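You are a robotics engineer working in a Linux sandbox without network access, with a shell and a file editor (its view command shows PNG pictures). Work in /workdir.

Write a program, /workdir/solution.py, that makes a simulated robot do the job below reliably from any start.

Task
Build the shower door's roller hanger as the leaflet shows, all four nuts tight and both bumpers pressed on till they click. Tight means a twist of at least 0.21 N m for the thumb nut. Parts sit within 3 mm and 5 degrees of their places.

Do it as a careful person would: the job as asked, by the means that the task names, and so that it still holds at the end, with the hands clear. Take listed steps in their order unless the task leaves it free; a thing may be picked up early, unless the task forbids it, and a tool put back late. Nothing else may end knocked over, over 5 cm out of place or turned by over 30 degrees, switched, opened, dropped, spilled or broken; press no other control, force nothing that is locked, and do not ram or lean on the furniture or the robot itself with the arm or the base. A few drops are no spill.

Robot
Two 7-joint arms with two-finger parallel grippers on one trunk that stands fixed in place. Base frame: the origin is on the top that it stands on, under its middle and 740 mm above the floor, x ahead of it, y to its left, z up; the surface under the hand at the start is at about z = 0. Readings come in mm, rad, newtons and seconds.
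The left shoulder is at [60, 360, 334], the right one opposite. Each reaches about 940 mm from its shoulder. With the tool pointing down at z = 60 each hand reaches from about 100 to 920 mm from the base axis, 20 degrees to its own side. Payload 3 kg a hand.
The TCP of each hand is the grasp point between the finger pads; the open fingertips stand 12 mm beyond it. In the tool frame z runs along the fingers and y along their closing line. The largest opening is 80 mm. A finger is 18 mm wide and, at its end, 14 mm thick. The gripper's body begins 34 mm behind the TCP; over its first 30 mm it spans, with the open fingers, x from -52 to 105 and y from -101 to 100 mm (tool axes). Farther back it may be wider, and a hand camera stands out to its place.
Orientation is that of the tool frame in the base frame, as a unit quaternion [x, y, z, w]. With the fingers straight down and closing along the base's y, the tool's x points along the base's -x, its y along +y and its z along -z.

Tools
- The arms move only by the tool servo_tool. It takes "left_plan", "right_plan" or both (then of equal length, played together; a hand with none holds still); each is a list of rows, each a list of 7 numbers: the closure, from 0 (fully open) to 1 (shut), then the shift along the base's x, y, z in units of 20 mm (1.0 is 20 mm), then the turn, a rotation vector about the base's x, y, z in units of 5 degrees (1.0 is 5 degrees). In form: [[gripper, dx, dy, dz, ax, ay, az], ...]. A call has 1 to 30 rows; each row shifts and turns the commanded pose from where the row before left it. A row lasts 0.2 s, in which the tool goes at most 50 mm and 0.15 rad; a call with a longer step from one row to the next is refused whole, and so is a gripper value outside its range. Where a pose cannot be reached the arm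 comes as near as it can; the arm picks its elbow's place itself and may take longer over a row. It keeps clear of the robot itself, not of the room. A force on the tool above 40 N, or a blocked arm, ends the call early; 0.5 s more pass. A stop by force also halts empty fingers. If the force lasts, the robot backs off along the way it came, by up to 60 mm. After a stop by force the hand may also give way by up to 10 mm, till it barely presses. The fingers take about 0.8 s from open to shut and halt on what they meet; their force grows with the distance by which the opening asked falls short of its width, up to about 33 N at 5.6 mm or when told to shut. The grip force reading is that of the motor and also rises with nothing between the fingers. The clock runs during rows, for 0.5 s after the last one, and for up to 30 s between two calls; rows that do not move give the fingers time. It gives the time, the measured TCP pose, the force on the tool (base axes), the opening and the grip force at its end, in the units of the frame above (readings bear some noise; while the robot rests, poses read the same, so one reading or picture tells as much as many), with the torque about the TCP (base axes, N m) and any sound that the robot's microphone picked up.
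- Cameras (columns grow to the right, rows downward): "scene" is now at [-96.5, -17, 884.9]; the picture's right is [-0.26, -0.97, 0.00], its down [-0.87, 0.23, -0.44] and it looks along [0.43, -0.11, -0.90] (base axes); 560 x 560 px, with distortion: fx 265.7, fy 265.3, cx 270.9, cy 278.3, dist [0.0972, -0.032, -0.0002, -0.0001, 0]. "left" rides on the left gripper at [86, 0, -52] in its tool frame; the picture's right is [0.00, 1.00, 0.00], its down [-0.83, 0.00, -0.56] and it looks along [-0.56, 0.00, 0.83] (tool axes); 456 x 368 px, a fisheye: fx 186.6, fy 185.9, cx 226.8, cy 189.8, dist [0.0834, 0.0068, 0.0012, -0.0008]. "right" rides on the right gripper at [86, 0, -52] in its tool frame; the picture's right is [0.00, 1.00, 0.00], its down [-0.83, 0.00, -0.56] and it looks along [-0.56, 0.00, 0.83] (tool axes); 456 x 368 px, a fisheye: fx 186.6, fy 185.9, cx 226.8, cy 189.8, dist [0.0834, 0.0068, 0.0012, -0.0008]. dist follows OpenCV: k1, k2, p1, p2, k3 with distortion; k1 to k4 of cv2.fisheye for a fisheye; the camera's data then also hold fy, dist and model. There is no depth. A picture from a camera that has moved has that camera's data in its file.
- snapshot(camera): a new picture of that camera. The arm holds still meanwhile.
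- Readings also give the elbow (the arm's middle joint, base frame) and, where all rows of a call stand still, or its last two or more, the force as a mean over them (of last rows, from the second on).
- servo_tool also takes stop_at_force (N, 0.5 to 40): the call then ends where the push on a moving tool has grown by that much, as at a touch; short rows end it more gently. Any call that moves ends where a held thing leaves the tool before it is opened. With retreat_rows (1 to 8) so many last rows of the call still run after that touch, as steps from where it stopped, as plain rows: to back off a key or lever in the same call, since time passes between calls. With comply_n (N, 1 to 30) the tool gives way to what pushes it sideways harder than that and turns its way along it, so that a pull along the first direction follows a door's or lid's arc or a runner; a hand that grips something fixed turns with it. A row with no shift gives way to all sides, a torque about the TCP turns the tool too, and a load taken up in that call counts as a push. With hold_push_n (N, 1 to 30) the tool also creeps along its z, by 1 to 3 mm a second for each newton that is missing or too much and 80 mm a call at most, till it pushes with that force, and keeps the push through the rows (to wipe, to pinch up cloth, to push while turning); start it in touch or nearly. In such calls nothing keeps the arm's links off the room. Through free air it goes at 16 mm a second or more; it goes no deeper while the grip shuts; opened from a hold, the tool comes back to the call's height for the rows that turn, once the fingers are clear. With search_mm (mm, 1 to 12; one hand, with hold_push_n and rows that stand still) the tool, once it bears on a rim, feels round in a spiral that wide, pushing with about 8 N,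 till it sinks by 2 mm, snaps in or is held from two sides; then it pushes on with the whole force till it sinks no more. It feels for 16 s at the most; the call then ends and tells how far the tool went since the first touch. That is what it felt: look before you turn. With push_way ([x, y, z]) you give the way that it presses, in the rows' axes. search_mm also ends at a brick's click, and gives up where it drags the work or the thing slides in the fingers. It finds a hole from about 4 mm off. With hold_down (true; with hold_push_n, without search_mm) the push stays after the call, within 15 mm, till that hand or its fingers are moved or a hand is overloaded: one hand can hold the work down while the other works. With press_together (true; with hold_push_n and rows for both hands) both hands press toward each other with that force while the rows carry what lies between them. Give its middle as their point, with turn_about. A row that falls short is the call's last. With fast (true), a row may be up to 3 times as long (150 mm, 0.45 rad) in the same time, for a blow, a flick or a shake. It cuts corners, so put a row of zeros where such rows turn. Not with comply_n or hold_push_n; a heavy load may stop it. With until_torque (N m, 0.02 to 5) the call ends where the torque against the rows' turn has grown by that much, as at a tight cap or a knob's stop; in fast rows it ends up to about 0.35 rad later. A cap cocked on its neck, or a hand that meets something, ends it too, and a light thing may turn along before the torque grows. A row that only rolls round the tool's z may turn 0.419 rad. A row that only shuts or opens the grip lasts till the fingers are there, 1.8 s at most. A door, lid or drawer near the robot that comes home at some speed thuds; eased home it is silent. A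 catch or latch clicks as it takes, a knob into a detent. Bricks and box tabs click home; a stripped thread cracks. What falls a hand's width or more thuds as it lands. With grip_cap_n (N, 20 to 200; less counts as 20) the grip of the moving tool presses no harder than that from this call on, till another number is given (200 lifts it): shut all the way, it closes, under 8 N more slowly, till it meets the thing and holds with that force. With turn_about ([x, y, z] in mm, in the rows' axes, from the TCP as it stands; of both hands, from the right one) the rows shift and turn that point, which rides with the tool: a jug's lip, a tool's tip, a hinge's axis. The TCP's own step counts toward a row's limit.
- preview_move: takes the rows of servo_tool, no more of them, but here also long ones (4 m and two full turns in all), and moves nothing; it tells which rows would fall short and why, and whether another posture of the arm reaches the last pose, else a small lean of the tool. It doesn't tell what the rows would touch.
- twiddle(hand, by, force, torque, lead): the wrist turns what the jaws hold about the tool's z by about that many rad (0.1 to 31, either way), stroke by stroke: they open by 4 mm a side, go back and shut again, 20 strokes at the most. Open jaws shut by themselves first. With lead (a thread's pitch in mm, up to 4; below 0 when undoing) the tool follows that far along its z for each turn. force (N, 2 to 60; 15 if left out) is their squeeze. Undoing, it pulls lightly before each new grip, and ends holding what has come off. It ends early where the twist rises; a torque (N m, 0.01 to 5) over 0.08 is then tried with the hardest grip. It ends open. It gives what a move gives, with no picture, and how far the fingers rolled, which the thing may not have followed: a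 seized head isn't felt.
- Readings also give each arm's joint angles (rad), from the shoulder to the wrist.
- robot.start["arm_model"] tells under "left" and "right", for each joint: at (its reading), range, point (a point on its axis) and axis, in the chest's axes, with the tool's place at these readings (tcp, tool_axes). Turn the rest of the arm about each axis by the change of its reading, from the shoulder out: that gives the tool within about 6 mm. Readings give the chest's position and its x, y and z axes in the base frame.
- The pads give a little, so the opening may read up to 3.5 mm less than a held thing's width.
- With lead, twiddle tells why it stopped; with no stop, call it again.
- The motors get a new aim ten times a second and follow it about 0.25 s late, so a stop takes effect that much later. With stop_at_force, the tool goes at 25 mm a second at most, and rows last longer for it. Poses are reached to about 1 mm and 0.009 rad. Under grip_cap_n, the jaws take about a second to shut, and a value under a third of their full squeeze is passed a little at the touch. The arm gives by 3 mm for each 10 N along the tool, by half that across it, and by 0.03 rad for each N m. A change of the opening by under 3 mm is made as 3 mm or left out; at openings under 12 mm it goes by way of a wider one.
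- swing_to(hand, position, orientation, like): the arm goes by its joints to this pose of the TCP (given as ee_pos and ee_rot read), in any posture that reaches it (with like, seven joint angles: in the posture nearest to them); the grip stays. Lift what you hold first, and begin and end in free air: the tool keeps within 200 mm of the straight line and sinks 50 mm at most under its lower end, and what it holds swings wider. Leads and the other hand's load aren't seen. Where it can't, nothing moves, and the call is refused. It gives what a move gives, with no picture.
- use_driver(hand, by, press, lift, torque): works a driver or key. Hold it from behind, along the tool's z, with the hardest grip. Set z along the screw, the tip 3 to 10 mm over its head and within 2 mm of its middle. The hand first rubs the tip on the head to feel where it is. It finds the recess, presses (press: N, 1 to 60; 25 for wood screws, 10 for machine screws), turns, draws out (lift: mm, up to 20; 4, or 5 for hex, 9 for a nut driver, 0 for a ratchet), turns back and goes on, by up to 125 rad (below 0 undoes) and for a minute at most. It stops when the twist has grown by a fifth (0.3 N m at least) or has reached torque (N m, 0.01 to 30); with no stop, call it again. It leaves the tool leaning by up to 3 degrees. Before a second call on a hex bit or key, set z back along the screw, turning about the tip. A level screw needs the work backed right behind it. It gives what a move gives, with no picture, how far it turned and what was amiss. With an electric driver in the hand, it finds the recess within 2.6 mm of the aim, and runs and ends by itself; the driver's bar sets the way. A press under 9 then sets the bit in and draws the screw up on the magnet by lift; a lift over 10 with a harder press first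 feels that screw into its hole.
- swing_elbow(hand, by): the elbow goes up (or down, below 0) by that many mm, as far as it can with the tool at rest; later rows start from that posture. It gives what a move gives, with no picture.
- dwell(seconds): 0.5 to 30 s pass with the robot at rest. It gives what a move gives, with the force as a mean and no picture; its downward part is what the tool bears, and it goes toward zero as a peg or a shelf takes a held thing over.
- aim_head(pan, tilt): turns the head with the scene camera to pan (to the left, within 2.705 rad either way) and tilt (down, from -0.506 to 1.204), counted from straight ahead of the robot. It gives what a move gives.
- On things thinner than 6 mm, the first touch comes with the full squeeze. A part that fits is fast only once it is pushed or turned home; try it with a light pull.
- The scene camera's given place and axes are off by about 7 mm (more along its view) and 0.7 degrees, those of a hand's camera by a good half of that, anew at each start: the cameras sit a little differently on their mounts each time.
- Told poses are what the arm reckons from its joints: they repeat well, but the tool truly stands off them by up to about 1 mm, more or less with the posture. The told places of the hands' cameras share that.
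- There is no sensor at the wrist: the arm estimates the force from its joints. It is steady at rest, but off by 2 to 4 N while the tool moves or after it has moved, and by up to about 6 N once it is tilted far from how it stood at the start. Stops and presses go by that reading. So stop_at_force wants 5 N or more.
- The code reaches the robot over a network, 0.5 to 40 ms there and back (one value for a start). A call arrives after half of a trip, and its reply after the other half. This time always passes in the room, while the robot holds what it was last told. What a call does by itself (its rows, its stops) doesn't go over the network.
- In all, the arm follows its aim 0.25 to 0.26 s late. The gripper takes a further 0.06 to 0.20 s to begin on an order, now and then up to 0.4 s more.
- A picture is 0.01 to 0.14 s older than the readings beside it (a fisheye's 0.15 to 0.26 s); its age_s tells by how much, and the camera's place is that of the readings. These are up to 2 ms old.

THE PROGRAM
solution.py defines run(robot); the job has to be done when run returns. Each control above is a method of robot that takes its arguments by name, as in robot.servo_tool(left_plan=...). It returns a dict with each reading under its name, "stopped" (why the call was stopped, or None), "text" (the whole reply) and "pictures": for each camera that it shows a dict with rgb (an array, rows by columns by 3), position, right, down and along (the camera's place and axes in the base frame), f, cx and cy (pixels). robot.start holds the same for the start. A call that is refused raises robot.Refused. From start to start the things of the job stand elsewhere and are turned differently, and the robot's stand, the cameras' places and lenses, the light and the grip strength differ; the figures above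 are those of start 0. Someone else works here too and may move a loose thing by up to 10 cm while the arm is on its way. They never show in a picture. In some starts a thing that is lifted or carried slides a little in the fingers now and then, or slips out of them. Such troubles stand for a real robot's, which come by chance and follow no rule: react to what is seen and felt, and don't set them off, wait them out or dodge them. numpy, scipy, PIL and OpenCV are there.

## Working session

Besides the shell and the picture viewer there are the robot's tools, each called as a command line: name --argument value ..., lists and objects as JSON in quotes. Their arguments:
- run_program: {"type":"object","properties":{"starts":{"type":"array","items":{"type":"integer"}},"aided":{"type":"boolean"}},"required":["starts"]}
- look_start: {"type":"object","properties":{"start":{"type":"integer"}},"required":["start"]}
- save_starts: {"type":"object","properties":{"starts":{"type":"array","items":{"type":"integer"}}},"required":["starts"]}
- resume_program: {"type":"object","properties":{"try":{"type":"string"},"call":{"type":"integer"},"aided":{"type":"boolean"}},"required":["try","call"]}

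Start 0 reads:
t: 0.0
left_ee_pos: [644.3, 54.8, 289.4]
left_ee_rot: [0.0, 1.0, 0.0, 0.0]
left_wrist_force: [0.0, 0.0, 0.0]
left_ft_torque: [0.0, 0.0, 0.0]
left_gripper_width: 80.0
left_grasp_force: 0.0
left_joint angles: [0.346, 0.377, 0.157, 1.672, -0.065, 1.098, 0.522]
left_elbow: [236.0, 283.0, 598.0]
right_ee_pos: [476.9, -296.1, 261.3]
right_ee_rot: [0.0, 1.0, 0.0, 0.0]
right_wrist_force: [0.0, 0.0, 0.0]
right_ft_torque: [0.0, 0.0, 0.0]
right_gripper_width: 80.0
right_grasp_force: 0.0
right_joint angles: [0.075, -0.283, 0.079, 2.576, 0.028, 0.848, 0.129]
right_elbow: [50.1, -354.1, 659.8]
chest position: [-0.0, 0.0, 334.0]
chest axes: [[1.0, 0.0, 0.0], [0.0, 1.0, 0.0], [0.0, 0.0, 1.0]]
head pan, tilt: [-0.262, 1.114]
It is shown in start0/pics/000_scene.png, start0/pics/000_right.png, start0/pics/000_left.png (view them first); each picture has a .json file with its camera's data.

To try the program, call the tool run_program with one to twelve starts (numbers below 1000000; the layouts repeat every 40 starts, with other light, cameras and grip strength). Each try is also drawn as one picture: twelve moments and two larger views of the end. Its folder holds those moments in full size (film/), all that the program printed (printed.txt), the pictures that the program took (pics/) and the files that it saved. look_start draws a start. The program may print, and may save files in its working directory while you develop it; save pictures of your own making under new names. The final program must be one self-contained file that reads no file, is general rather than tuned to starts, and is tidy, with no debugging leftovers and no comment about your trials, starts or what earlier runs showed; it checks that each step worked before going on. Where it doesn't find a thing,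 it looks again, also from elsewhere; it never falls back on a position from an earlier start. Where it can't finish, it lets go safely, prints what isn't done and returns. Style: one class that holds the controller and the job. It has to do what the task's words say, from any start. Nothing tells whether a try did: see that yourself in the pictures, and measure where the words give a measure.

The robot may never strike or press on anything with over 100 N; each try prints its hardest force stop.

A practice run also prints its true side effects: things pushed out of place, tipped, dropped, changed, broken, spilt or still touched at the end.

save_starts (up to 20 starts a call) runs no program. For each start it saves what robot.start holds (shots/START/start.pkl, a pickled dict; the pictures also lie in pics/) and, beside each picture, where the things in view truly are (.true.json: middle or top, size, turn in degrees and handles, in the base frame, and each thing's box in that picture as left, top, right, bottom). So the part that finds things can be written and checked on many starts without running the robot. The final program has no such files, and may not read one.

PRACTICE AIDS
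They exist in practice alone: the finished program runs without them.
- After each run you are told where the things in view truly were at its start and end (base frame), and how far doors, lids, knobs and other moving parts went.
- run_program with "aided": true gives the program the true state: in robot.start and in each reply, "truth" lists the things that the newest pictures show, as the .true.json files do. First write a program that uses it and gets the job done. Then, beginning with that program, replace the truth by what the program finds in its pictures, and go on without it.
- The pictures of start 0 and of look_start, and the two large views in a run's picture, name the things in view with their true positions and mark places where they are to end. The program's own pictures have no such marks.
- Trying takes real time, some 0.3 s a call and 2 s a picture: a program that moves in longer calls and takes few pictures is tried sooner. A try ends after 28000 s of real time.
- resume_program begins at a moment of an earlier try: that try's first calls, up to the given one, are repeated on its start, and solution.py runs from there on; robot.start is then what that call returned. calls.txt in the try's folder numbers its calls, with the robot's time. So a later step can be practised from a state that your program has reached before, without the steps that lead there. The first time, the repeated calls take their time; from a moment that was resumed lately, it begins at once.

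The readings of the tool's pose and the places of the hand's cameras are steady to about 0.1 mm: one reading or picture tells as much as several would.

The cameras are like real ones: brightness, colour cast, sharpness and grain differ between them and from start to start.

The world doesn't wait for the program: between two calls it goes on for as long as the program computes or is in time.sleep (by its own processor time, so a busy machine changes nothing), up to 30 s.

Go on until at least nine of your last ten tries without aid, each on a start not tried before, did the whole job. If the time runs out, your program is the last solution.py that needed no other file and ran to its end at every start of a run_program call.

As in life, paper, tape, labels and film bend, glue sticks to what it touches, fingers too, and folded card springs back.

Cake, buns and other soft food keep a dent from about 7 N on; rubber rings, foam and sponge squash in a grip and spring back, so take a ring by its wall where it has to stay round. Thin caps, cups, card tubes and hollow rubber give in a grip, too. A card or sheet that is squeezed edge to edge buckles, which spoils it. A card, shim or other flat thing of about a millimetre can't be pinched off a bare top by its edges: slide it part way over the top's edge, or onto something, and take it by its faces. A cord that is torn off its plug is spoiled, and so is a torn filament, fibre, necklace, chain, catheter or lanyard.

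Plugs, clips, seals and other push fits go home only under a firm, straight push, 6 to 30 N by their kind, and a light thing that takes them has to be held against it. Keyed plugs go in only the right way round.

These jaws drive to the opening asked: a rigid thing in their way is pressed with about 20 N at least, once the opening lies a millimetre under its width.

```bash
cd /workdir; ls -laR . | head -50; nproc; free -g; python3 -c "import cv2, scipy, numpy; print(cv2.__version__, scipy.__version__, numpy.__version__)"; cat start0/pics/*.json
```

```text
.:
total 16
drwxr-xr-x  4 agent agent 4096 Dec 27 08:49 .
drwxr-xr-x 22 root  root  4096 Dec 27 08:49 ..
drwxr-xr-x  2 agent agent 4096 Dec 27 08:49 pics
drwxr-xr-x  3 agent agent 4096 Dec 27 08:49 start0

./pics:
total 8
drwxr-xr-x 2 agent agent 4096 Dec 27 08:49 .
drwxr-xr-x 4 agent agent 4096 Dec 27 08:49 ..

./start0:
total 12
drwxr-xr-x 3 agent agent 4096 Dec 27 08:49 .
drwxr-xr-x 4 agent agent 4096 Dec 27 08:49 ..
drwxr-xr-x 2 agent agent 4096 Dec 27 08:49 pics

./start0/pics:
total 908
drwxr-xr-x 2 agent agent   4096 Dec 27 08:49 .
drwxr-xr-x 3 agent agent   4096 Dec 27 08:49 ..
-rw-r--r-- 1 agent agent    266 Jan  1  1970 000_left.json
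-rw-r--r-- 1 agent agent 230904 Jan  1  1970 000_left.png
-rw-r--r-- 1 agent agent    269 Jan  1  1970 000_right.json
-rw-r--r-- 1 agent agent 247505 Jan  1  1970 000_right.png
-rw-r--r-- 1 agent agent    272 Jan  1  1970 000_scene.json
-rw-r--r-- 1 agent agent 425545 Jan  1  1970 000_scene.png
2
               total        used        free      shared  buff/cache   available
Mem:               3           0           3           0           0           3
Swap:              0           0           0
4.12.0 1.16.1 2.3.5
{"position": [557.2, 54.8, 342.0], "right": [-0.0005, 1.0, -0.0004], "down": [0.8268, 0.0007, 0.5625], "along": [0.5625, -0.0, -0.8268], "f": 186.6, "cx": 226.8, "cy": 189.8, "fy": 185.9, "dist": [0.0834, 0.0068, 0.0012, -0.0008], "model": "fisheye", "age_s": 0.217}{"position": [390.7, -296.1, 313.5], "right": [-0.001, 1.0, -0.001], "down": [0.8264, 0.0014, 0.5631], "along": [0.5631, -0.0002, -0.8264], "f": 186.6, "cx": 226.8, "cy": 189.8, "fy": 185.9, "dist": [0.0834, 0.0068, 0.0012, -0.0008], "model": "fisheye", "age_s": 0.206}{"position": [-96.5, -17.0, 884.9], "right": [-0.258, -0.9661, 0.0], "down": [-0.8668, 0.2315, -0.4416], "along": [0.4267, -0.114, -0.8972], "f": 265.7, "cx": 270.9, "cy": 278.3, "fy": 265.3, "dist": [0.0972, -0.032, -0.0002, -0.0001, 0], "model": "radial", "age_s": 0.04}
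```

View /workdir/start0/pics/000_scene.png

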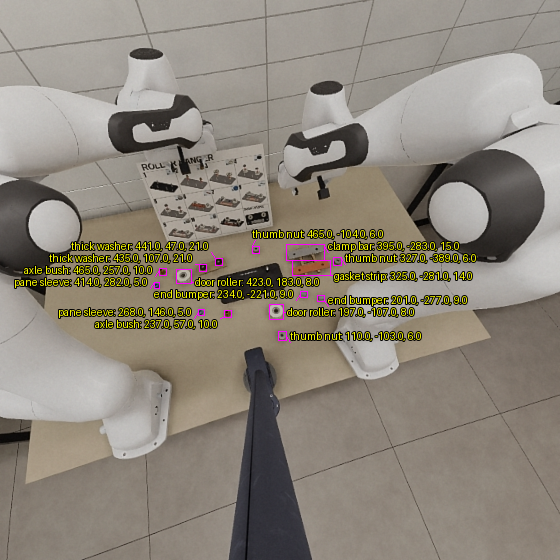

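View /workdir/start0/pics/000_right.png

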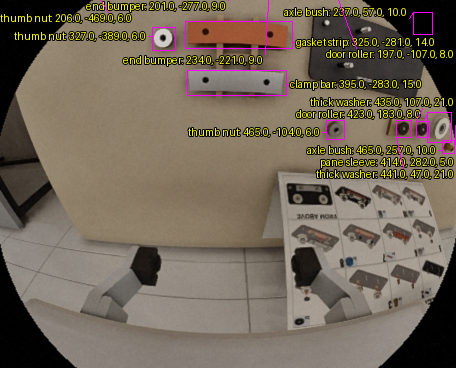

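View /workdir/start0/pics/000_left.png

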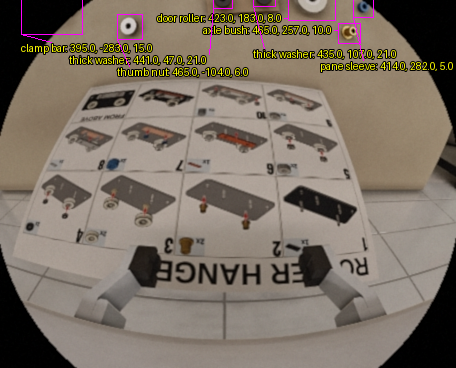

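save_starts --starts '[0,1,2,3,4,5,6,7,8,9,10,11,12,13,14,15,16,17,18,19]'

```text
shots/0: start.pkl, pics/000_scene.true.json, pics/000_right.true.json, pics/000_left.true.json
shots/1: start.pkl, pics/000_scene.true.json, pics/000_right.true.json, pics/000_left.true.json
shots/2: start.pkl, pics/000_scene.true.json, pics/000_right.true.json, pics/000_left.true.json
shots/3: start.pkl, pics/000_scene.true.json, pics/000_right.true.json, pics/000_left.true.json
shots/4: start.pkl, pics/000_scene.true.json, pics/000_right.true.json, pics/000_left.true.json
shots/5: start.pkl, pics/000_scene.true.json, pics/000_right.true.json, pics/000_left.true.json
shots/6: start.pkl, pics/000_scene.true.json, pics/000_right.true.json, pics/000_left.true.json
shots/7: start.pkl, pics/000_scene.true.json, pics/000_right.true.json, pics/000_left.true.json
shots/8: start.pkl, pics/000_scene.true.json, pics/000_right.true.json, pics/000_left.true.json
shots/9: start.pkl, pics/000_scene.true.json, pics/000_right.true.json, pics/000_left.true.json
shots/10: start.pkl, pics/000_scene.true.json, pics/000_right.true.json, pics/000_left.true.json
shots/11: start.pkl, pics/000_scene.true.json, pics/000_right.true.json, pics/000_left.true.json
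shots/12: start.pkl, pics/000_scene.true.json, pics/000_right.true.json, pics/000_left.true.json
shots/13: start.pkl, pics/000_scene.true.json, pics/000_right.true.json, pics/000_left.true.json
shots/14: start.pkl, pics/000_scene.true.json, pics/000_right.true.json, pics/000_left.true.json
shots/15: start.pkl, pics/000_scene.true.json, pics/000_right.true.json, pics/000_left.true.json
shots/16: start.pkl, pics/000_scene.true.json, pics/000_right.true.json, pics/000_left.true.json
shots/17: start.pkl, pics/000_scene.true.json, pics/000_right.true.json, pics/000_left.true.json
shots/18: start.pkl, pics/000_scene.true.json, pics/000_right.true.json, pics/000_left.true.json
shots/19: start.pkl, pics/000_scene.true.json, pics/000_right.true.json, pics/000_left.true.json
```

look_start --start 1

```text
t: 0.0
left_ee_pos: [375.1, 381.3, 259.8]
left_ee_rot: [0.001, 1.0, 0.0, -0.001]
left_wrist_force: [0.0, 0.0, 0.0]
left_ft_torque: [0.0, 0.0, 0.0]
left_gripper_width: 80.0
left_grasp_force: 0.1
left_joint angles: [-0.113, -0.656, 0.051, 2.88, 0.038, 0.92, -0.099]
left_elbow: [-66.1, 340.9, 634.9]
right_ee_pos: [694.1, -31.6, 257.9]
right_ee_rot: [0.001, 1.0, 0.0, 0.001]
right_wrist_force: [0.0, 0.0, 0.0]
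right_ft_torque: [0.0, 0.0, 0.0]
right_gripper_width: 80.0
right_grasp_force: 0.0
right_joint angles: [0.442, 0.585, 0.047, 1.422, -0.03, 1.134, 0.496]
right_elbow: [278.1, -252.2, 552.0]
chest position: [-0.0, 0.1, 333.9]
chest axes: [[1.0, -0.0002, 0.0], [0.0002, 1.0, 0.0], [0.0, 0.0, 1.0]]
head pan, tilt: [0.262, 1.159]
pictures: runs/002_start1/pics/000_scene.png, runs/002_start1/pics/000_right.png, runs/002_start1/pics/000_left.png
```

```bash
cd /workdir; ls -R shots/0 runs; cat shots/0/pics/000_scene.true.json; echo; python3 -c "
import pickle
s=pickle.load(open('shots/0/start.pkl','rb'))
for k,v in s.items():
    if k=='pictures':
        for c,p in v.items(): print(c,{a:(b.shape if a=='rgb' else b) for a,b in p.items()})
    else: print(k,repr(v))
"
```

```text
runs:
002_start1

runs/002_start1:
pics

runs/002_start1/pics:
000_left.json
000_left.png
000_right.json
000_right.png
000_scene.json
000_scene.png

shots/0:
pics
start.pkl

shots/0/pics:
000_left.json
000_left.png
000_left.true.json
000_right.json
000_right.png
000_right.true.json
000_scene.json
000_scene.png
000_scene.true.json
{"time_s": 0.0, "things": [{"name": "gasket strip", "centre": [325.0, -281.0, 14.0], "size": [140.0, 32.0, 4.0], "yaw": -91.0, "tilt": 0, "foot_top_z": [12.0, 16.0], "box": [292, 260, 330, 275]}, {"name": "clamp bar", "centre": [395.0, -283.0, 15.0], "size": [140.0, 32.0, 6.0], "yaw": -91.0, "tilt": 0, "foot_top_z": [12.0, 18.0], "box": [286, 244, 324, 260]}, {"name": "axle bush", "centre": [465.0, 257.0, 10.0], "size": [22.0, 22.0, 20.0], "yaw": -117.0, "tilt": 0, "foot_top_z": [0.0, 20.0], "box": [159, 268, 166, 275]}, {"name": "door roller", "centre": [423.0, 183.0, 8.0], "size": [50.0, 50.0, 16.0], "yaw": 113.0, "tilt": 0, "foot_top_z": [0.0, 16.0], "box": [176, 269, 191, 283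]}, {"name": "thick washer", "centre": [435.0, 107.0, 21.0], "size": [27.0, 27.0, 5.0], "yaw": -84.0, "tilt": 0, "foot_top_z": [18.0, 23.0], "box": [199, 264, 206, 271]}, {"name": "pane sleeve", "centre": [414.0, 282.0, 5.0], "size": [18.0, 18.0, 10.0], "yaw": 167.0, "tilt": 0, "foot_top_z": [0.0, 10.0], "box": [154, 282, 159, 288]}, {"name": "axle bush", "centre": [237.0, 57.0, 10.0], "size": [22.0, 22.0, 20.0], "yaw": -16.0, "tilt": 0, "foot_top_z": [0.0, 20.0], "box": [224, 310, 231, 317]}, {"name": "door roller", "centre": [197.0, -107.0, 8.0], "size": [50.0, 50.0, 16.0], "yaw": 2.0, "tilt": 0, "foot_top_z": [0.0, 16.0], "box": [269, 304, 283, 319]}, {"name": "thick washer", "centre": [441.0, 47.0, 21.0], "size": [27.0, 27.0, 5.0], "yaw": -84.0, "tilt": 0, "foot_top_z": [18.0, 23.0], "box": [215, 258, 222, 265]}, {"name": "pane sleeve", "centre": [268.0, 146.0, 5.0], "size": [18.0, 18.0, 10.0], "yaw": -109.0, "tilt": 0, "foot_top_z": [0.0, 10.0], "box": [198, 309, 204, 315]}, {"name": "thumb nut", "centre": [327.0, -389.0, 6.0], "size": [28.0, 28.0, 12.0], "yaw": 104.0, "tilt": 0, "foot_top_z": [0.0, 12.0], "box": [333, 257, 341, 265]}, {"name": "thumb nut", "centre": [465.0, -104.0, 6.0], "size": [28.0, 28.0, 12.0], "yaw": -98.0, "tilt": 0, "foot_top_z": [0.0, 12.0], "box": [252, 246, 259, 253]}, {"name": "end bumper", "centre": [201.0, -277.0, 9.0], "size": [18.0, 18.0, 22.0], "yaw": 81.0, "tilt": 93, "foot_top_z": [-1.0, 19.0], "box": [317, 295, 324, 301]}, {"name": "thumb nut", "centre": [206.0, -469.0, 6.0], "size": [28.0, 28.0, 12.0], "yaw": 0.0, "tilt": 0, "foot_top_z": [0.0, 12.0]}, {"name": "thumb nut", "centre": [110.0, -103.0, 6.0], "size": [28.0, 28.0, 12.0], "yaw": -27.0, "tilt": 0, "foot_top_z": [0.0, 12.0], "box": [278, 331, 286, 340]}, {"name": "end bumper",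 "centre": [234.0, -221.0, 9.0], "size": [18.0, 18.0, 22.0], "yaw": 51.0, "tilt": 93, "foot_top_z": [-1.0, 19.0], "box": [300, 291, 307, 297]}]}
stopped None
text 't: 0.0\nleft_ee_pos: [644.3, 54.8, 289.4]\nleft_ee_rot: [0.0, 1.0, 0.0, 0.0]\nleft_wrist_force: [0.0, 0.0, 0.0]\nleft_ft_torque: [0.0, 0.0, 0.0]\nleft_gripper_width: 80.0\nleft_grasp_force: 0.0\nleft_joint angles: [0.346, 0.377, 0.157, 1.672, -0.065, 1.098, 0.522]\nleft_elbow: [236.0, 283.0, 598.0]\nright_ee_pos: [476.9, -296.1, 261.3]\nright_ee_rot: [0.0, 1.0, 0.0, 0.0]\nright_wrist_force: [0.0, 0.0, 0.0]\nright_ft_torque: [0.0, 0.0, 0.0]\nright_gripper_width: 80.0\nright_grasp_force: 0.0\nright_joint angles: [0.075, -0.283, 0.079, 2.576, 0.028, 0.848, 0.129]\nright_elbow: [50.1, -354.1, 659.8]\nchest position: [-0.0, 0.0, 334.0]\nchest axes: [[1.0, 0.0, 0.0], [0.0, 1.0, 0.0], [0.0, 0.0, 1.0]]\nhead pan, tilt: [-0.262, 1.114]'
t 0.0
left_ee_pos [644.3, 54.8, 289.4]
left_ee_rot [0.0, 1.0, 0.0, 0.0]
left_wrist_force [0.0, 0.0, 0.0]
left_ft_torque [0.0, 0.0, 0.0]
left_gripper_width 80.0
left_grasp_force 0.0
left_joint angles [0.346, 0.377, 0.157, 1.672, -0.065, 1.098, 0.522]
left_elbow [236.0, 283.0, 598.0]
right_ee_pos [476.9, -296.1, 261.3]
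right_ee_rot [0.0, 1.0, 0.0, 0.0]
right_wrist_force [0.0, 0.0, 0.0]
right_ft_torque [0.0, 0.0, 0.0]
right_gripper_width 80.0
right_grasp_force 0.0
right_joint angles [0.075, -0.283, 0.079, 2.576, 0.028, 0.848, 0.129]
right_elbow [50.1, -354.1, 659.8]
chest position [-0.0, 0.0, 334.0]
chest axes [[1.0, 0.0, 0.0], [0.0, 1.0, 0.0], [0.0, 0.0, 1.0]]
head pan, tilt [-0.262, 1.114]
scene {'position': array([-96.5, -17. , 884.9]), 'right': array([-0.258 , -0.9661,  0.    ]), 'down': array([-0.8668,  0.2315, -0.4416]), 'along': array([ 0.4267, -0.114 , -0.8972]), 'f': 265.7, 'cx': 270.9, 'cy': 278.3, 'fy': 265.3, 'dist': array([ 0.0972, -0.032 , -0.0002, -0.0001,  0.    ]), 'model': 'radial', 'age_s': 0.04, 'rgb': (560, 560, 3)}
right {'position': array([ 390.7, -296.1,  313.5]), 'right': array([-0.001,  1.   , -0.001]), 'down': array([0.8264, 0.0014, 0.5631]), 'along': array([ 5.631e-01, -2.000e-04, -8.264e-01]), 'f': 186.6, 'cx': 226.8, 'cy': 189.8, 'fy': 185.9, 'dist': array([ 0.0834,  0.0068,  0.0012, -0.0008]), 'model': 'fisheye', 'age_s': 0.206, 'rgb': (368, 456, 3)}
left {'position': array([557.2,  54.8, 342. ]), 'right': array([-5.e-04,  1.e+00, -4.e-04]), 'down': array([8.268e-01, 7.000e-04, 5.625e-01]), 'along': array([ 0.5625, -0.    , -0.8268]), 'f': 186.6, 'cx': 226.8, 'cy': 189.8, 'fy': 185.9, 'dist': array([ 0.0834,  0.0068,  0.0012, -0.0008]), 'model': 'fisheye', 'age_s': 0.217, 'rgb': (368, 456, 3)}
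arm_model {'left': {'at': [0.3461, 0.37682, 0.15656, 1.67185, -0.0644, 1.09834, 0.52116], 'range': [[-2.86234, 2.86234], [-1.72788, 1.72788], [-2.86234, 2.86234], [0.10472, 3.03687], [-2.86234, 2.86234], [-0.57596, 3.12414], [-3.64774, 2.07694]], 'point': [[60.0, 360.0, 0.0], [60.0, 360.0, 0.0], [169.4, 320.6, 293.9], [236.3, 282.8, 263.9], [567.9, 98.5, 162.3], [567.9, 98.5, 162.3], [644.2, 54.7, 55.3]], 'axis': [[0.0, 0.0, -1.0], [0.3392, 0.9407, 0.0], [-0.3461, 0.1248, -0.9299], [0.4714, 0.8801, -0.0574], [-0.7721, 0.4433, 0.4553], [0.4978, 0.8673, -0.0001], [0.0003, -0.0001, 1.0]], 'slides': [False, False, False, False, False, False, False], 'tcp': [644.2, 54.7, -44.7], 'tool_axes': [[-1.0, 0.0, 0.0003], [0.0, 1.0, 0.0001], [-0.0003, 0.0001, -1.0]]}, 'right': {'at': [0.07418, -0.28327, 0.07802, 2.57611, 0.0288, 0.84771, 0.1295], 'range': [[-2.86234, 2.86234], [-1.72788, 1.72788], [-2.86234, 2.86234], [0.10472, 3.03687], [-2.86234, 2.86234], [-0.57596, 3.12414], [-3.64774, 2.07694]], 'point': [[60.0, -360.0, 0.0], [60.0, -360.0, 0.0], [-28.1, -366.6, 303.4], [50.2, -354.3, 326.4], [389.6, -307.5, 134.3], [389.6, -307.5, 134.3], [476.9, -296.1, 27.3]], 'axis': [[0.0, 0.0, 1.0], [-0.0742, 0.9972, 0.0], [-0.2788, -0.0207, 0.9601], [-0.1485, 0.9887, -0.0218], [0.7437, 0.0972, -0.6614], [-0.1297, 0.9916, -0.0002], [0.0004, -0.0002, -1.0]], 'slides': [False, False, False, False, False, False, False], 'tcp': [476.9, -296.2, -72.7], 'tool_axes': [[-1.0, -0.0006, -0.0004], [-0.0006, 1.0, -0.0002], [0.0004, -0.0002, -1.0]]}}
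```

View /workdir/runs/002_start1/pics/000_scene.png

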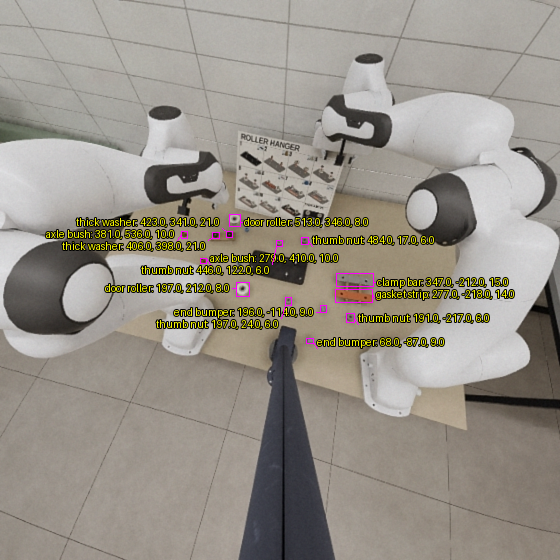

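save_starts --starts '[20,21,22,23,24,25,26,27,28,29,30,31,32,33,34,35,36,37,38,39]'

```text
shots/20: start.pkl, pics/000_scene.true.json, pics/000_right.true.json, pics/000_left.true.json
shots/21: start.pkl, pics/000_scene.true.json, pics/000_right.true.json, pics/000_left.true.json
shots/22: start.pkl, pics/000_scene.true.json, pics/000_right.true.json, pics/000_left.true.json
shots/23: start.pkl, pics/000_scene.true.json, pics/000_right.true.json, pics/000_left.true.json
shots/24: start.pkl, pics/000_scene.true.json, pics/000_right.true.json, pics/000_left.true.json
shots/25: start.pkl, pics/000_scene.true.json, pics/000_right.true.json, pics/000_left.true.json
shots/26: start.pkl, pics/000_scene.true.json, pics/000_right.true.json, pics/000_left.true.json
shots/27: start.pkl, pics/000_scene.true.json, pics/000_right.true.json, pics/000_left.true.json
shots/28: start.pkl, pics/000_scene.true.json, pics/000_right.true.json, pics/000_left.true.json
shots/29: start.pkl, pics/000_scene.true.json, pics/000_right.true.json, pics/000_left.true.json
shots/30: start.pkl, pics/000_scene.true.json, pics/000_right.true.json, pics/000_left.true.json
shots/31: start.pkl, pics/000_scene.true.json, pics/000_right.true.json, pics/000_left.true.json
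shots/32: start.pkl, pics/000_scene.true.json, pics/000_right.true.json, pics/000_left.true.json
shots/33: start.pkl, pics/000_scene.true.json, pics/000_right.true.json, pics/000_left.true.json
shots/34: start.pkl, pics/000_scene.true.json, pics/000_right.true.json, pics/000_left.true.json
shots/35: start.pkl, pics/000_scene.true.json, pics/000_right.true.json, pics/000_left.true.json
shots/36: start.pkl, pics/000_scene.true.json, pics/000_right.true.json, pics/000_left.true.json
shots/37: start.pkl, pics/000_scene.true.json, pics/000_right.true.json, pics/000_left.true.json
shots/38: start.pkl, pics/000_scene.true.json, pics/000_right.true.json, pics/000_left.true.json
shots/39: start.pkl, pics/000_scene.true.json, pics/000_right.true.json, pics/000_left.true.json
```

```bash
cd /workdir; mkdir -p tmp; python3 -c "
import cv2,numpy as np
ims=[cv2.imread(f'shots/{i}/pics/000_scene.png')[120:400,100:460] for i in range(12)]
ims=[cv2.resize(i,None,fx=1.4,fy=1.4,interpolation=cv2.INTER_CUBIC) for i in ims]
cv2.imwrite('tmp/a.png',np.vstack([np.hstack(ims[i*3:i*3+3]) for i in range(4)]))
"; cat shots/0/pics/000_right.true.json
```

```text
{"time_s": 0.0, "things": [{"name": "gasket strip", "centre": [325.0, -281.0, 14.0], "size": [140.0, 32.0, 4.0], "yaw": -91.0, "tilt": 0, "foot_top_z": [12.0, 16.0], "box": [185, 21, 292, 48]}, {"name": "clamp bar", "centre": [395.0, -283.0, 15.0], "size": [140.0, 32.0, 6.0], "yaw": -91.0, "tilt": 0, "foot_top_z": [12.0, 18.0], "box": [187, 70, 286, 95]}, {"name": "axle bush", "centre": [465.0, 257.0, 10.0], "size": [22.0, 22.0, 20.0], "yaw": -117.0, "tilt": 0, "foot_top_z": [0.0, 20.0], "box": [442, 140, 454, 153]}, {"name": "door roller", "centre": [423.0, 183.0, 8.0], "size": [50.0, 50.0, 16.0], "yaw": 113.0, "tilt": 0, "foot_top_z": [0.0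, 16.0], "box": [427, 112, 451, 142]}, {"name": "thick washer", "centre": [435.0, 107.0, 21.0], "size": [27.0, 27.0, 5.0], "yaw": -84.0, "tilt": 0, "foot_top_z": [18.0, 23.0], "box": [416, 121, 429, 137]}, {"name": "pane sleeve", "centre": [414.0, 282.0, 5.0], "size": [18.0, 18.0, 10.0], "yaw": 167.0, "tilt": 0, "foot_top_z": [0.0, 10.0], "box": [455, 125, 460, 133]}, {"name": "axle bush", "centre": [237.0, 57.0, 10.0], "size": [22.0, 22.0, 20.0], "yaw": -16.0, "tilt": 0, "foot_top_z": [0.0, 20.0], "box": [413, 12, 432, 34]}, {"name": "door roller", "centre": [197.0, -107.0, 8.0], "size": [50.0, 50.0, 16.0], "yaw": 2.0, "tilt": 0, "foot_top_z": [0.0, 16.0], "box": [336, -31, 376, -6]}, {"name": "thick washer", "centre": [441.0, 47.0, 21.0], "size": [27.0, 27.0, 5.0], "yaw": -84.0, "tilt": 0, "foot_top_z": [18.0, 23.0], "box": [396, 120, 411, 137]}, {"name": "pane sleeve", "centre": [268.0, 146.0, 5.0], "size": [18.0, 18.0, 10.0], "yaw": -109.0, "tilt": 0, "foot_top_z": [0.0, 10.0]}, {"name": "thumb nut", "centre": [327.0, -389.0, 6.0], "size": [28.0, 28.0, 12.0], "yaw": 104.0, "tilt": 0, "foot_top_z": [0.0, 12.0], "box": [152, 27, 175, 50]}, {"name": "thumb nut", "centre": [465.0, -104.0, 6.0], "size": [28.0, 28.0, 12.0], "yaw": -98.0, "tilt": 0, "foot_top_z": [0.0, 12.0], "box": [326, 120, 344, 139]}, {"name": "end bumper", "centre": [201.0, -277.0, 9.0], "size": [18.0, 18.0, 22.0], "yaw": 81.0, "tilt": 93, "foot_top_z": [-1.0, 19.0], "box": [232, -46, 250, -41]}, {"name": "thumb nut", "centre": [206.0, -469.0, 6.0], "size": [28.0, 28.0, 12.0], "yaw": 0.0, "tilt": 0, "foot_top_z": [0.0, 12.0], "box": [93, -33, 124, -12]}, {"name": "thumb nut", "centre": [110.0, -103.0, 6.0], "size": [28.0, 28.0, 12.0], "yaw": -27.0, "tilt": 0, "foot_top_z": [0.0, 12.0]}, {"name": "end bumper",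 "centre": [234.0, -221.0, 9.0], "size": [18.0, 18.0, 22.0], "yaw": 51.0, "tilt": 93, "foot_top_z": [-1.0, 19.0], "box": [269, -37, 294, -14]}]}
```

View /workdir/tmp/a.png

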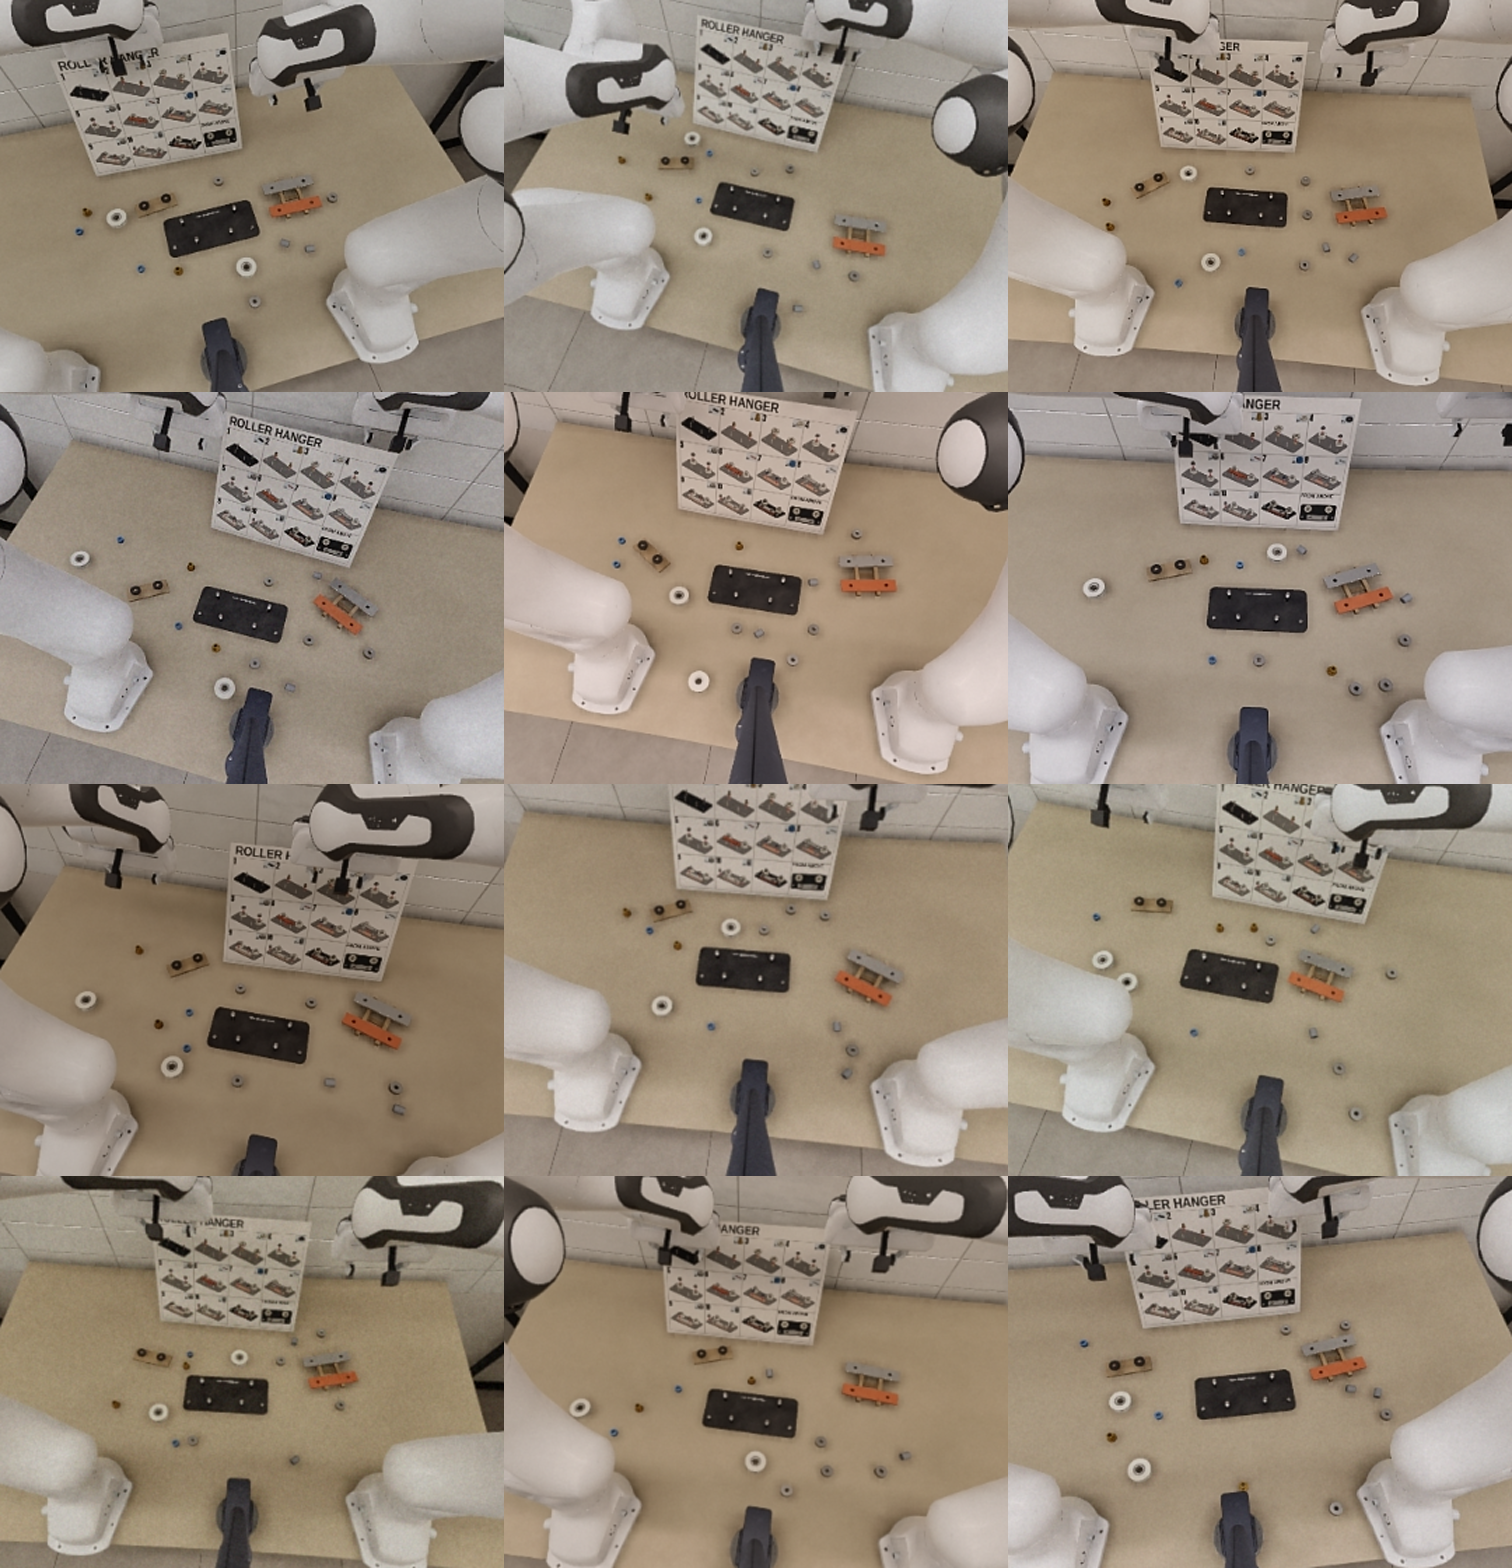

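```bash
cd /workdir; cat > tmp/stats.py <<'E'
import json,collections,numpy as np,pickle,cv2
d=collections.defaultdict(list)
for i in range(40):
    th={}
    for c in ['scene','left','right']:
        for t in json.load(open(f'shots/{i}/pics/000_{c}.true.json'))['things']:
            th[(t['name'],tuple(t['centre']))]=t
    s=pickle.load(open(f'shots/{i}/start.pkl','rb'))
    print(i,len(th),s['left_ee_pos'],s['right_ee_pos'],s['head pan, tilt'],s['chest position'], s['arm_model']['left']['point'][0], s['pictures']['scene']['position'])
    for t in th.values(): d[t['name']].append(t['centre']+[t['yaw'],t['tilt']]+t['size'])
for k,v in d.items():
    v=np.array(v);print(k,len(v),v.min(0),v.max(0))
im=np.full((900,1500,3),255,np.uint8)
cols=[(0,0,255),(0,255,0),(255,0,0),(0,200,200),(200,0,200),(200,200,0),(0,0,0),(120,120,120),(0,100,200),(100,0,0)]
for j,(k,v) in enumerate(d.items()):
    cv2.putText(im,k,(10,20+20*j),0,0.6,cols[j],2)
    for p in v: cv2.circle(im,(int(750-p[1]),int(800-p[0])),4,cols[j],-1)
for y in (360,-360): cv2.circle(im,(750-y,800-60),80,(0,0,0),2)
for x in range(0,800,100): cv2.line(im,(0,800-x),(1500,800-x),(200,200,200)); cv2.putText(im,str(x),(1450,800-x),0,.5,(0,0,0))
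for y in range(-700,800,100): cv2.line(im,(750-y,0),(750-y,900),(200,200,200)); cv2.putText(im,str(y),(750-y,890),0,.5,(0,0,0))
cv2.imwrite('tmp/a.png',im)
E
python3 tmp/stats.py
```

```text
0 16 [644.3, 54.8, 289.4] [476.9, -296.1, 261.3] [-0.262, 1.114] [-0.0, 0.0, 334.0] [60.0, 360.0, 0.0] [-96.5 -17.  884.9]
1 16 [375.1, 381.3, 259.8] [694.1, -31.6, 257.9] [0.262, 1.159] [-0.0, 0.1, 333.9] [60.0, 360.0, 0.0] [-99.9  16.1 882.1]
2 16 [566.9, 228.9, 283.8] [609.9, -208.1, 243.6] [0.086, 1.162] [-0.1, -0.1, 334.1] [60.0, 360.0, 0.0] [-98.2   5.3 881.8]
3 16 [523.9, 304.9, 301.0] [682.5, -143.4, 269.5] [0.265, 1.161] [0.0, 0.1, 334.0] [60.0, 360.0, 0.0] [-100.2   16.3  881.9]
4 16 [542.8, 352.1, 257.1] [691.9, -45.2, 263.8] [0.176, 1.22] [-0.1, -0.1, 334.1] [60.0, 360.0, 0.0] [-103.7   10.1  878.4]
5 16 [598.4, 148.6, 251.7] [559.6, -396.6, 327.4] [0.058, 1.147] [0.1, -0.0, 334.0] [60.0, 360.0, 0.0] [-96.9   3.6 882.8]
6 16 [556.7, 384.6, 238.2] [556.7, -56.2, 307.7] [0.19, 1.047] [0.1, -0.0, 333.9] [60.0, 360.0, 0.0] [-90.6  13.3 889.5]
7 16 [590.2, 361.0, 319.8] [518.5, -151.4, 328.0] [0.096, 1.201] [-0.0, -0.0, 334.1] [60.0, 360.0, 0.0] [-101.4    5.6  879.5]
8 16 [534.1, 406.9, 264.5] [537.2, -82.5, 261.5] [0.195, 1.178] [-0.1, 0.1, 334.0] [60.0, 360.0, 0.0] [-100.5   11.8  880.8]
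9 16 [567.5, 186.2, 340.0] [508.5, -268.0, 308.0] [0.052, 1.133] [0.2, -0.1, 334.0] [60.0, 360.0, 0.0] [-95.9   3.3 883.6]
10 16 [616.4, 267.0, 239.3] [561.2, -158.7, 328.9] [0.145, 1.1] [0.2, -0.1, 333.8] [60.0, 360.0, 0.0] [-93.8   9.6 885.9]
11 16 [524.1, 196.2, 272.1] [583.8, -229.8, 268.8] [-0.124, 1.129] [-0.2, 0.0, 334.0] [60.0, 360.0, 0.0] [-95.9  -7.9 883.9]
12 16 [578.8, 330.7, 341.0] [612.3, -236.8, 301.2] [0.023, 1.201] [-0.0, 0.0, 334.1] [60.0, 360.0, 0.0] [-101.2    1.3  879.6]
13 16 [588.1, 195.1, 242.9] [448.0, -251.9, 320.7] [0.155, 1.124] [0.1, 0.0, 334.0] [60.0, 360.0, 0.0] [-95.7  10.  884.3]
14 16 [579.5, 305.7, 249.2] [563.1, -169.8, 299.8] [0.159, 1.124] [-0.0, -0.1, 333.9] [60.0, 360.0, 0.0] [-95.9  10.2 884.3]
15 16 [555.2, 71.2, 242.6] [453.8, -326.5, 273.7] [-0.019, 1.105] [-0.0, 0.0, 334.0] [60.0, 360.0, 0.0] [-93.5  -1.2 885.5]
16 16 [663.5, 140.8, 329.6] [486.3, -306.0, 334.9] [-0.079, 1.127] [0.1, 0.0, 333.9] [60.0, 360.0, 0.0] [-95.5  -5.  884. ]
17 16 [612.0, 297.9, 344.4] [619.7, -286.4, 260.7] [-0.091, 1.201] [-0.1, 0.0, 334.0] [60.0, 360.0, 0.0] [-101.4   -5.4  879.6]
18 16 [497.4, 178.5, 311.2] [611.8, -307.5, 317.1] [0.138, 1.115] [0.1, -0.0, 333.9] [60.0, 360.0, 0.0] [-95.    9.  884.9]
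19 16 [610.8, 131.5, 251.6] [544.5, -358.5, 264.4] [-0.038, 1.166] [0.1, 0.1, 334.1] [60.0, 360.0, 0.0] [-98.4  -2.4 881.6]
20 16 [624.6, 21.1, 317.5] [463.1, -475.4, 345.2] [-0.091, 1.152] [0.2, -0.1, 334.1] [60.0, 360.0, 0.0] [-97.5  -5.7 882.5]
21 16 [430.4, 515.7, 247.5] [484.5, 29.5, 284.7] [0.302, 1.114] [0.1, 0.1, 334.1] [60.0, 360.0, 0.0] [-97.2  19.6 885. ]
22 16 [443.6, 526.0, 346.0] [484.0, 29.6, 272.6] [0.14, 1.196] [-0.1, -0.1, 334.0] [60.0, 360.0, 0.0] [-101.4    8.2  879.9]
23 16 [556.7, 322.6, 261.7] [622.6, -197.2, 278.6] [0.241, 1.136] [0.1, 0.0, 334.0] [60.0, 360.0, 0.0] [-97.9  15.3 883.5]
24 16 [474.8, 240.7, 331.3] [636.5, -197.0, 315.5] [-0.052, 1.169] [-0.0, 0.1, 334.0] [60.0, 360.0, 0.0] [-98.7  -3.2 881.3]
25 16 [574.6, 124.7, 328.4] [580.2, -332.3, 332.1] [0.028, 1.127] [-0.1, 0.0, 334.0] [60.0, 360.0, 0.0] [-95.4   1.9 884. ]
26 16 [550.3, -100.3, 340.7] [421.9, -445.2, 249.0] [-0.405, 1.091] [0.0, -0.1, 333.9] [60.0, 360.0, 0.0] [-97.9 -26.6 886.5]
27 16 [559.5, 102.5, 320.8] [562.0, -394.2, 254.7] [-0.077, 1.119] [0.1, -0.0, 334.0] [60.0, 360.0, 0.0] [-94.8  -5.  884.6]
28 16 [650.3, 191.1, 276.0] [635.5, -272.4, 320.1] [0.087, 1.084] [0.1, -0.1, 334.1] [60.0, 360.0, 0.0] [-92.2   5.9 887. ]
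29 16 [542.6, 220.4, 325.5] [477.2, -194.7, 335.9] [-0.122, 1.131] [0.0, -0.0, 333.9] [60.0, 360.0, 0.0] [-96.1  -7.9 883.9]
30 16 [684.5, 134.5, 238.7] [557.1, -376.0, 322.6] [0.232, 0.96] [0.1, 0.1, 333.9] [60.0, 360.0, 0.0] [-85.3  17.6 895.9]
31 16 [579.9, 307.2, 288.0] [597.3, -231.7, 242.4] [-0.084, 1.084] [0.1, -0.0, 334.0] [60.0, 360.0, 0.0] [-92.2  -5.6 887. ]
32 16 [516.8, -19.1, 257.3] [413.8, -345.6, 286.3] [-0.241, 1.171] [-0.1, -0.1, 333.9] [60.0, 360.0, 0.0] [-100.5  -14.7  881.3]
33 16 [554.2, 309.7, 288.0] [579.6, -224.9, 258.8] [0.276, 1.117] [0.0, 0.1, 334.1] [60.0, 360.0, 0.0] [-97.   17.9 884.8]
34 16 [530.1, 252.8, 238.8] [548.4, -170.6, 289.3] [0.209, 1.101] [-0.1, 0.0, 333.9] [60.0, 360.0, 0.0] [-94.7  13.8 885.8]
35 16 [577.1, 261.9, 242.8] [596.1, -242.6, 278.2] [-0.073, 1.058] [0.1, -0.1, 334.0] [60.0, 360.0, 0.0] [-90.3  -5.1 888.7]
36 16 [525.6, 90.7, 328.4] [500.2, -302.4, 336.9] [0.049, 1.117] [0.0, -0.1, 334.0] [60.0, 360.0, 0.0] [-94.5   3.2 884.7]
37 16 [544.1, 425.8, 254.8] [590.6, -103.1, 262.5] [0.014, 1.066] [0.1, -0.0, 334.1] [60.0, 360.0, 0.0] [-90.7   1.  888.2]
38 16 [484.6, -24.2, 340.4] [410.2, -532.4, 246.1] [-0.445, 1.098] [-0.0, 0.0, 333.7] [60.0, 360.0, 0.0] [-99.5 -28.9 886. ]
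39 16 [341.2, 510.0, 284.1] [555.1, 69.9, 324.6] [0.283, 1.127] [-0.1, 0.0, 334.0] [60.0, 360.0, 0.0] [-97.8  18.  884.1]
gasket strip 40 [  98. -556.   14. -130.    0.  140.   32.    4.] [468. -68.  14. -57.   0. 140.  32.   4.]
clamp bar 40 [ 152. -544.   15. -130.    0.  140.   32.    6.] [538. -83.  15. -57.   0. 140.  32.   6.]
axle bush 79 [ 105. -250.   10. -176.    0.   22.   22.   20.] [612. 536.  10. 180.   0.  22.  22.  20.]
door roller 79 [  14. -239.    8. -180.    0.   50.   50.   16.] [609. 573.   8. 179.   0.  50.  50.  16.]
thick washer 80 [ 264.  -71.   21. -127.    0.   27.   27.    5.] [552. 465.  21. -53.   0.  27.  27.   5.]
pane sleeve 75 [  89. -231.    5. -172.    0.   18.   18.   10.] [569. 558.   5. 174.   0.  18.  18.  10.]
thumb nut 159 [-112. -610.    6. -180.    0.   28.   28.   12.] [600. 208.   6. 180.   0.  28.  28.  12.]
end bumper 80 [  11. -672.    9. -177.   93.   18.   18.   22.] [526. 142.   9. 178.  93.  18.  18.  22.]
leaflet 6 [582. -61. 133. -96.   0. 420. 193. 265.] [672. 127. 133. -82.   0. 420. 193. 265.]
plate rest 1 [ 436. -550.    6.  -80.    0.   60.  120.   12.] [ 436. -550.    6.  -80.    0.   60.  120.   12.]
peg block 1 [ 462.  301.   12. -102.    0.  110.   40.   23.] [ 462.  301.   12. -102.    0.  110.   40.   23.]Traceback (most recent call last):
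  File "/workdir/tmp/stats.py", line 16, in <module>
    cv2.putText(im,k,(10,20+20*j),0,0.6,cols[j],2)
                                        ~~~~^^^
IndexError: list index out of range
```

View /workdir/tmp/a.png

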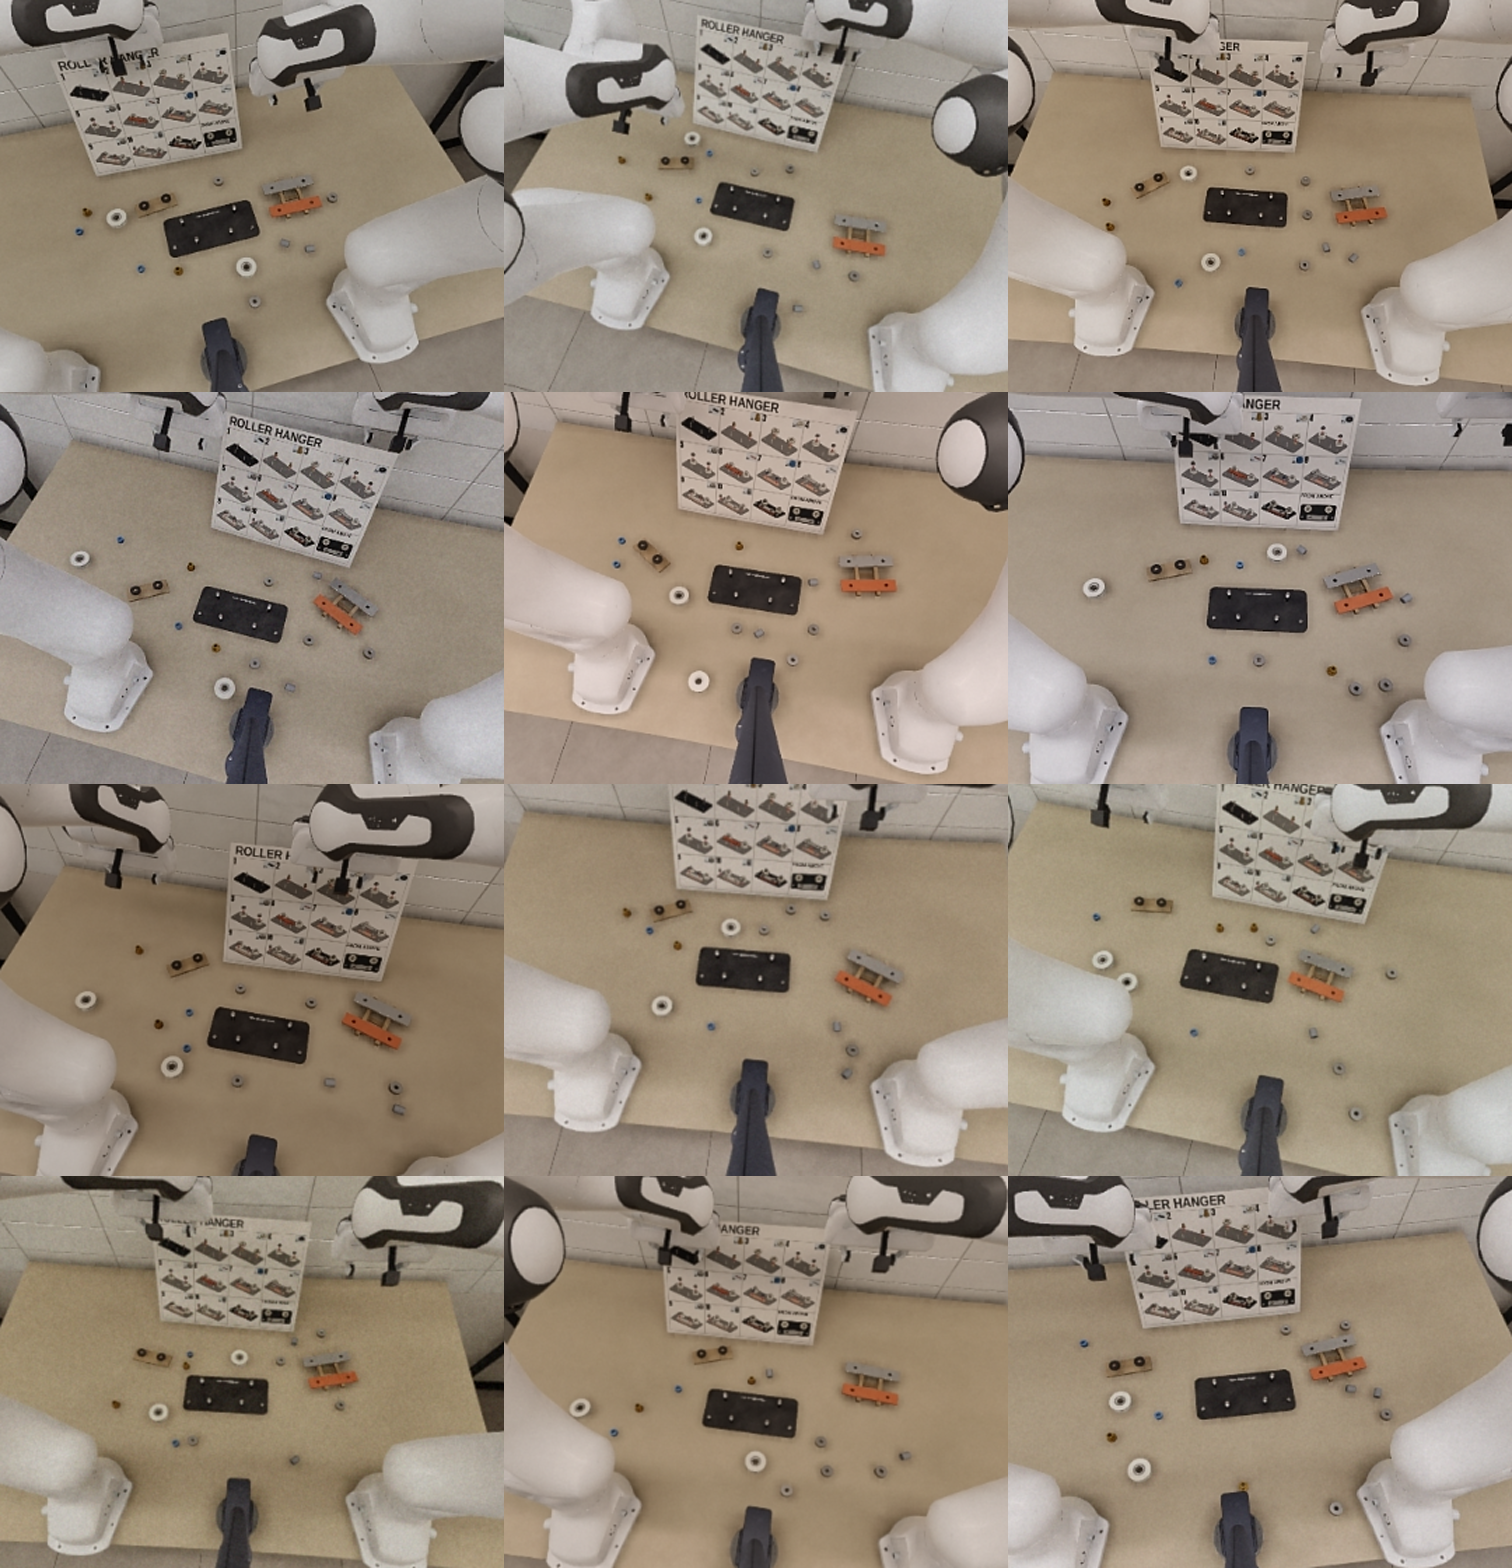

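```bash
cd /workdir; sed -i 's/(100,0,0)\]/(100,0,0),(0,100,0),(0,0,100)]/; s/^    print(i,len.*$//' tmp/stats.py; python3 tmp/stats.py >/dev/null; python3 -c "
import cv2; im=cv2.imread('tmp/a.png'); cv2.imwrite('tmp/a.png',cv2.resize(im,None,fx=.7,fy=.7,interpolation=cv2.INTER_AREA))"
```

```text
(no output)
```

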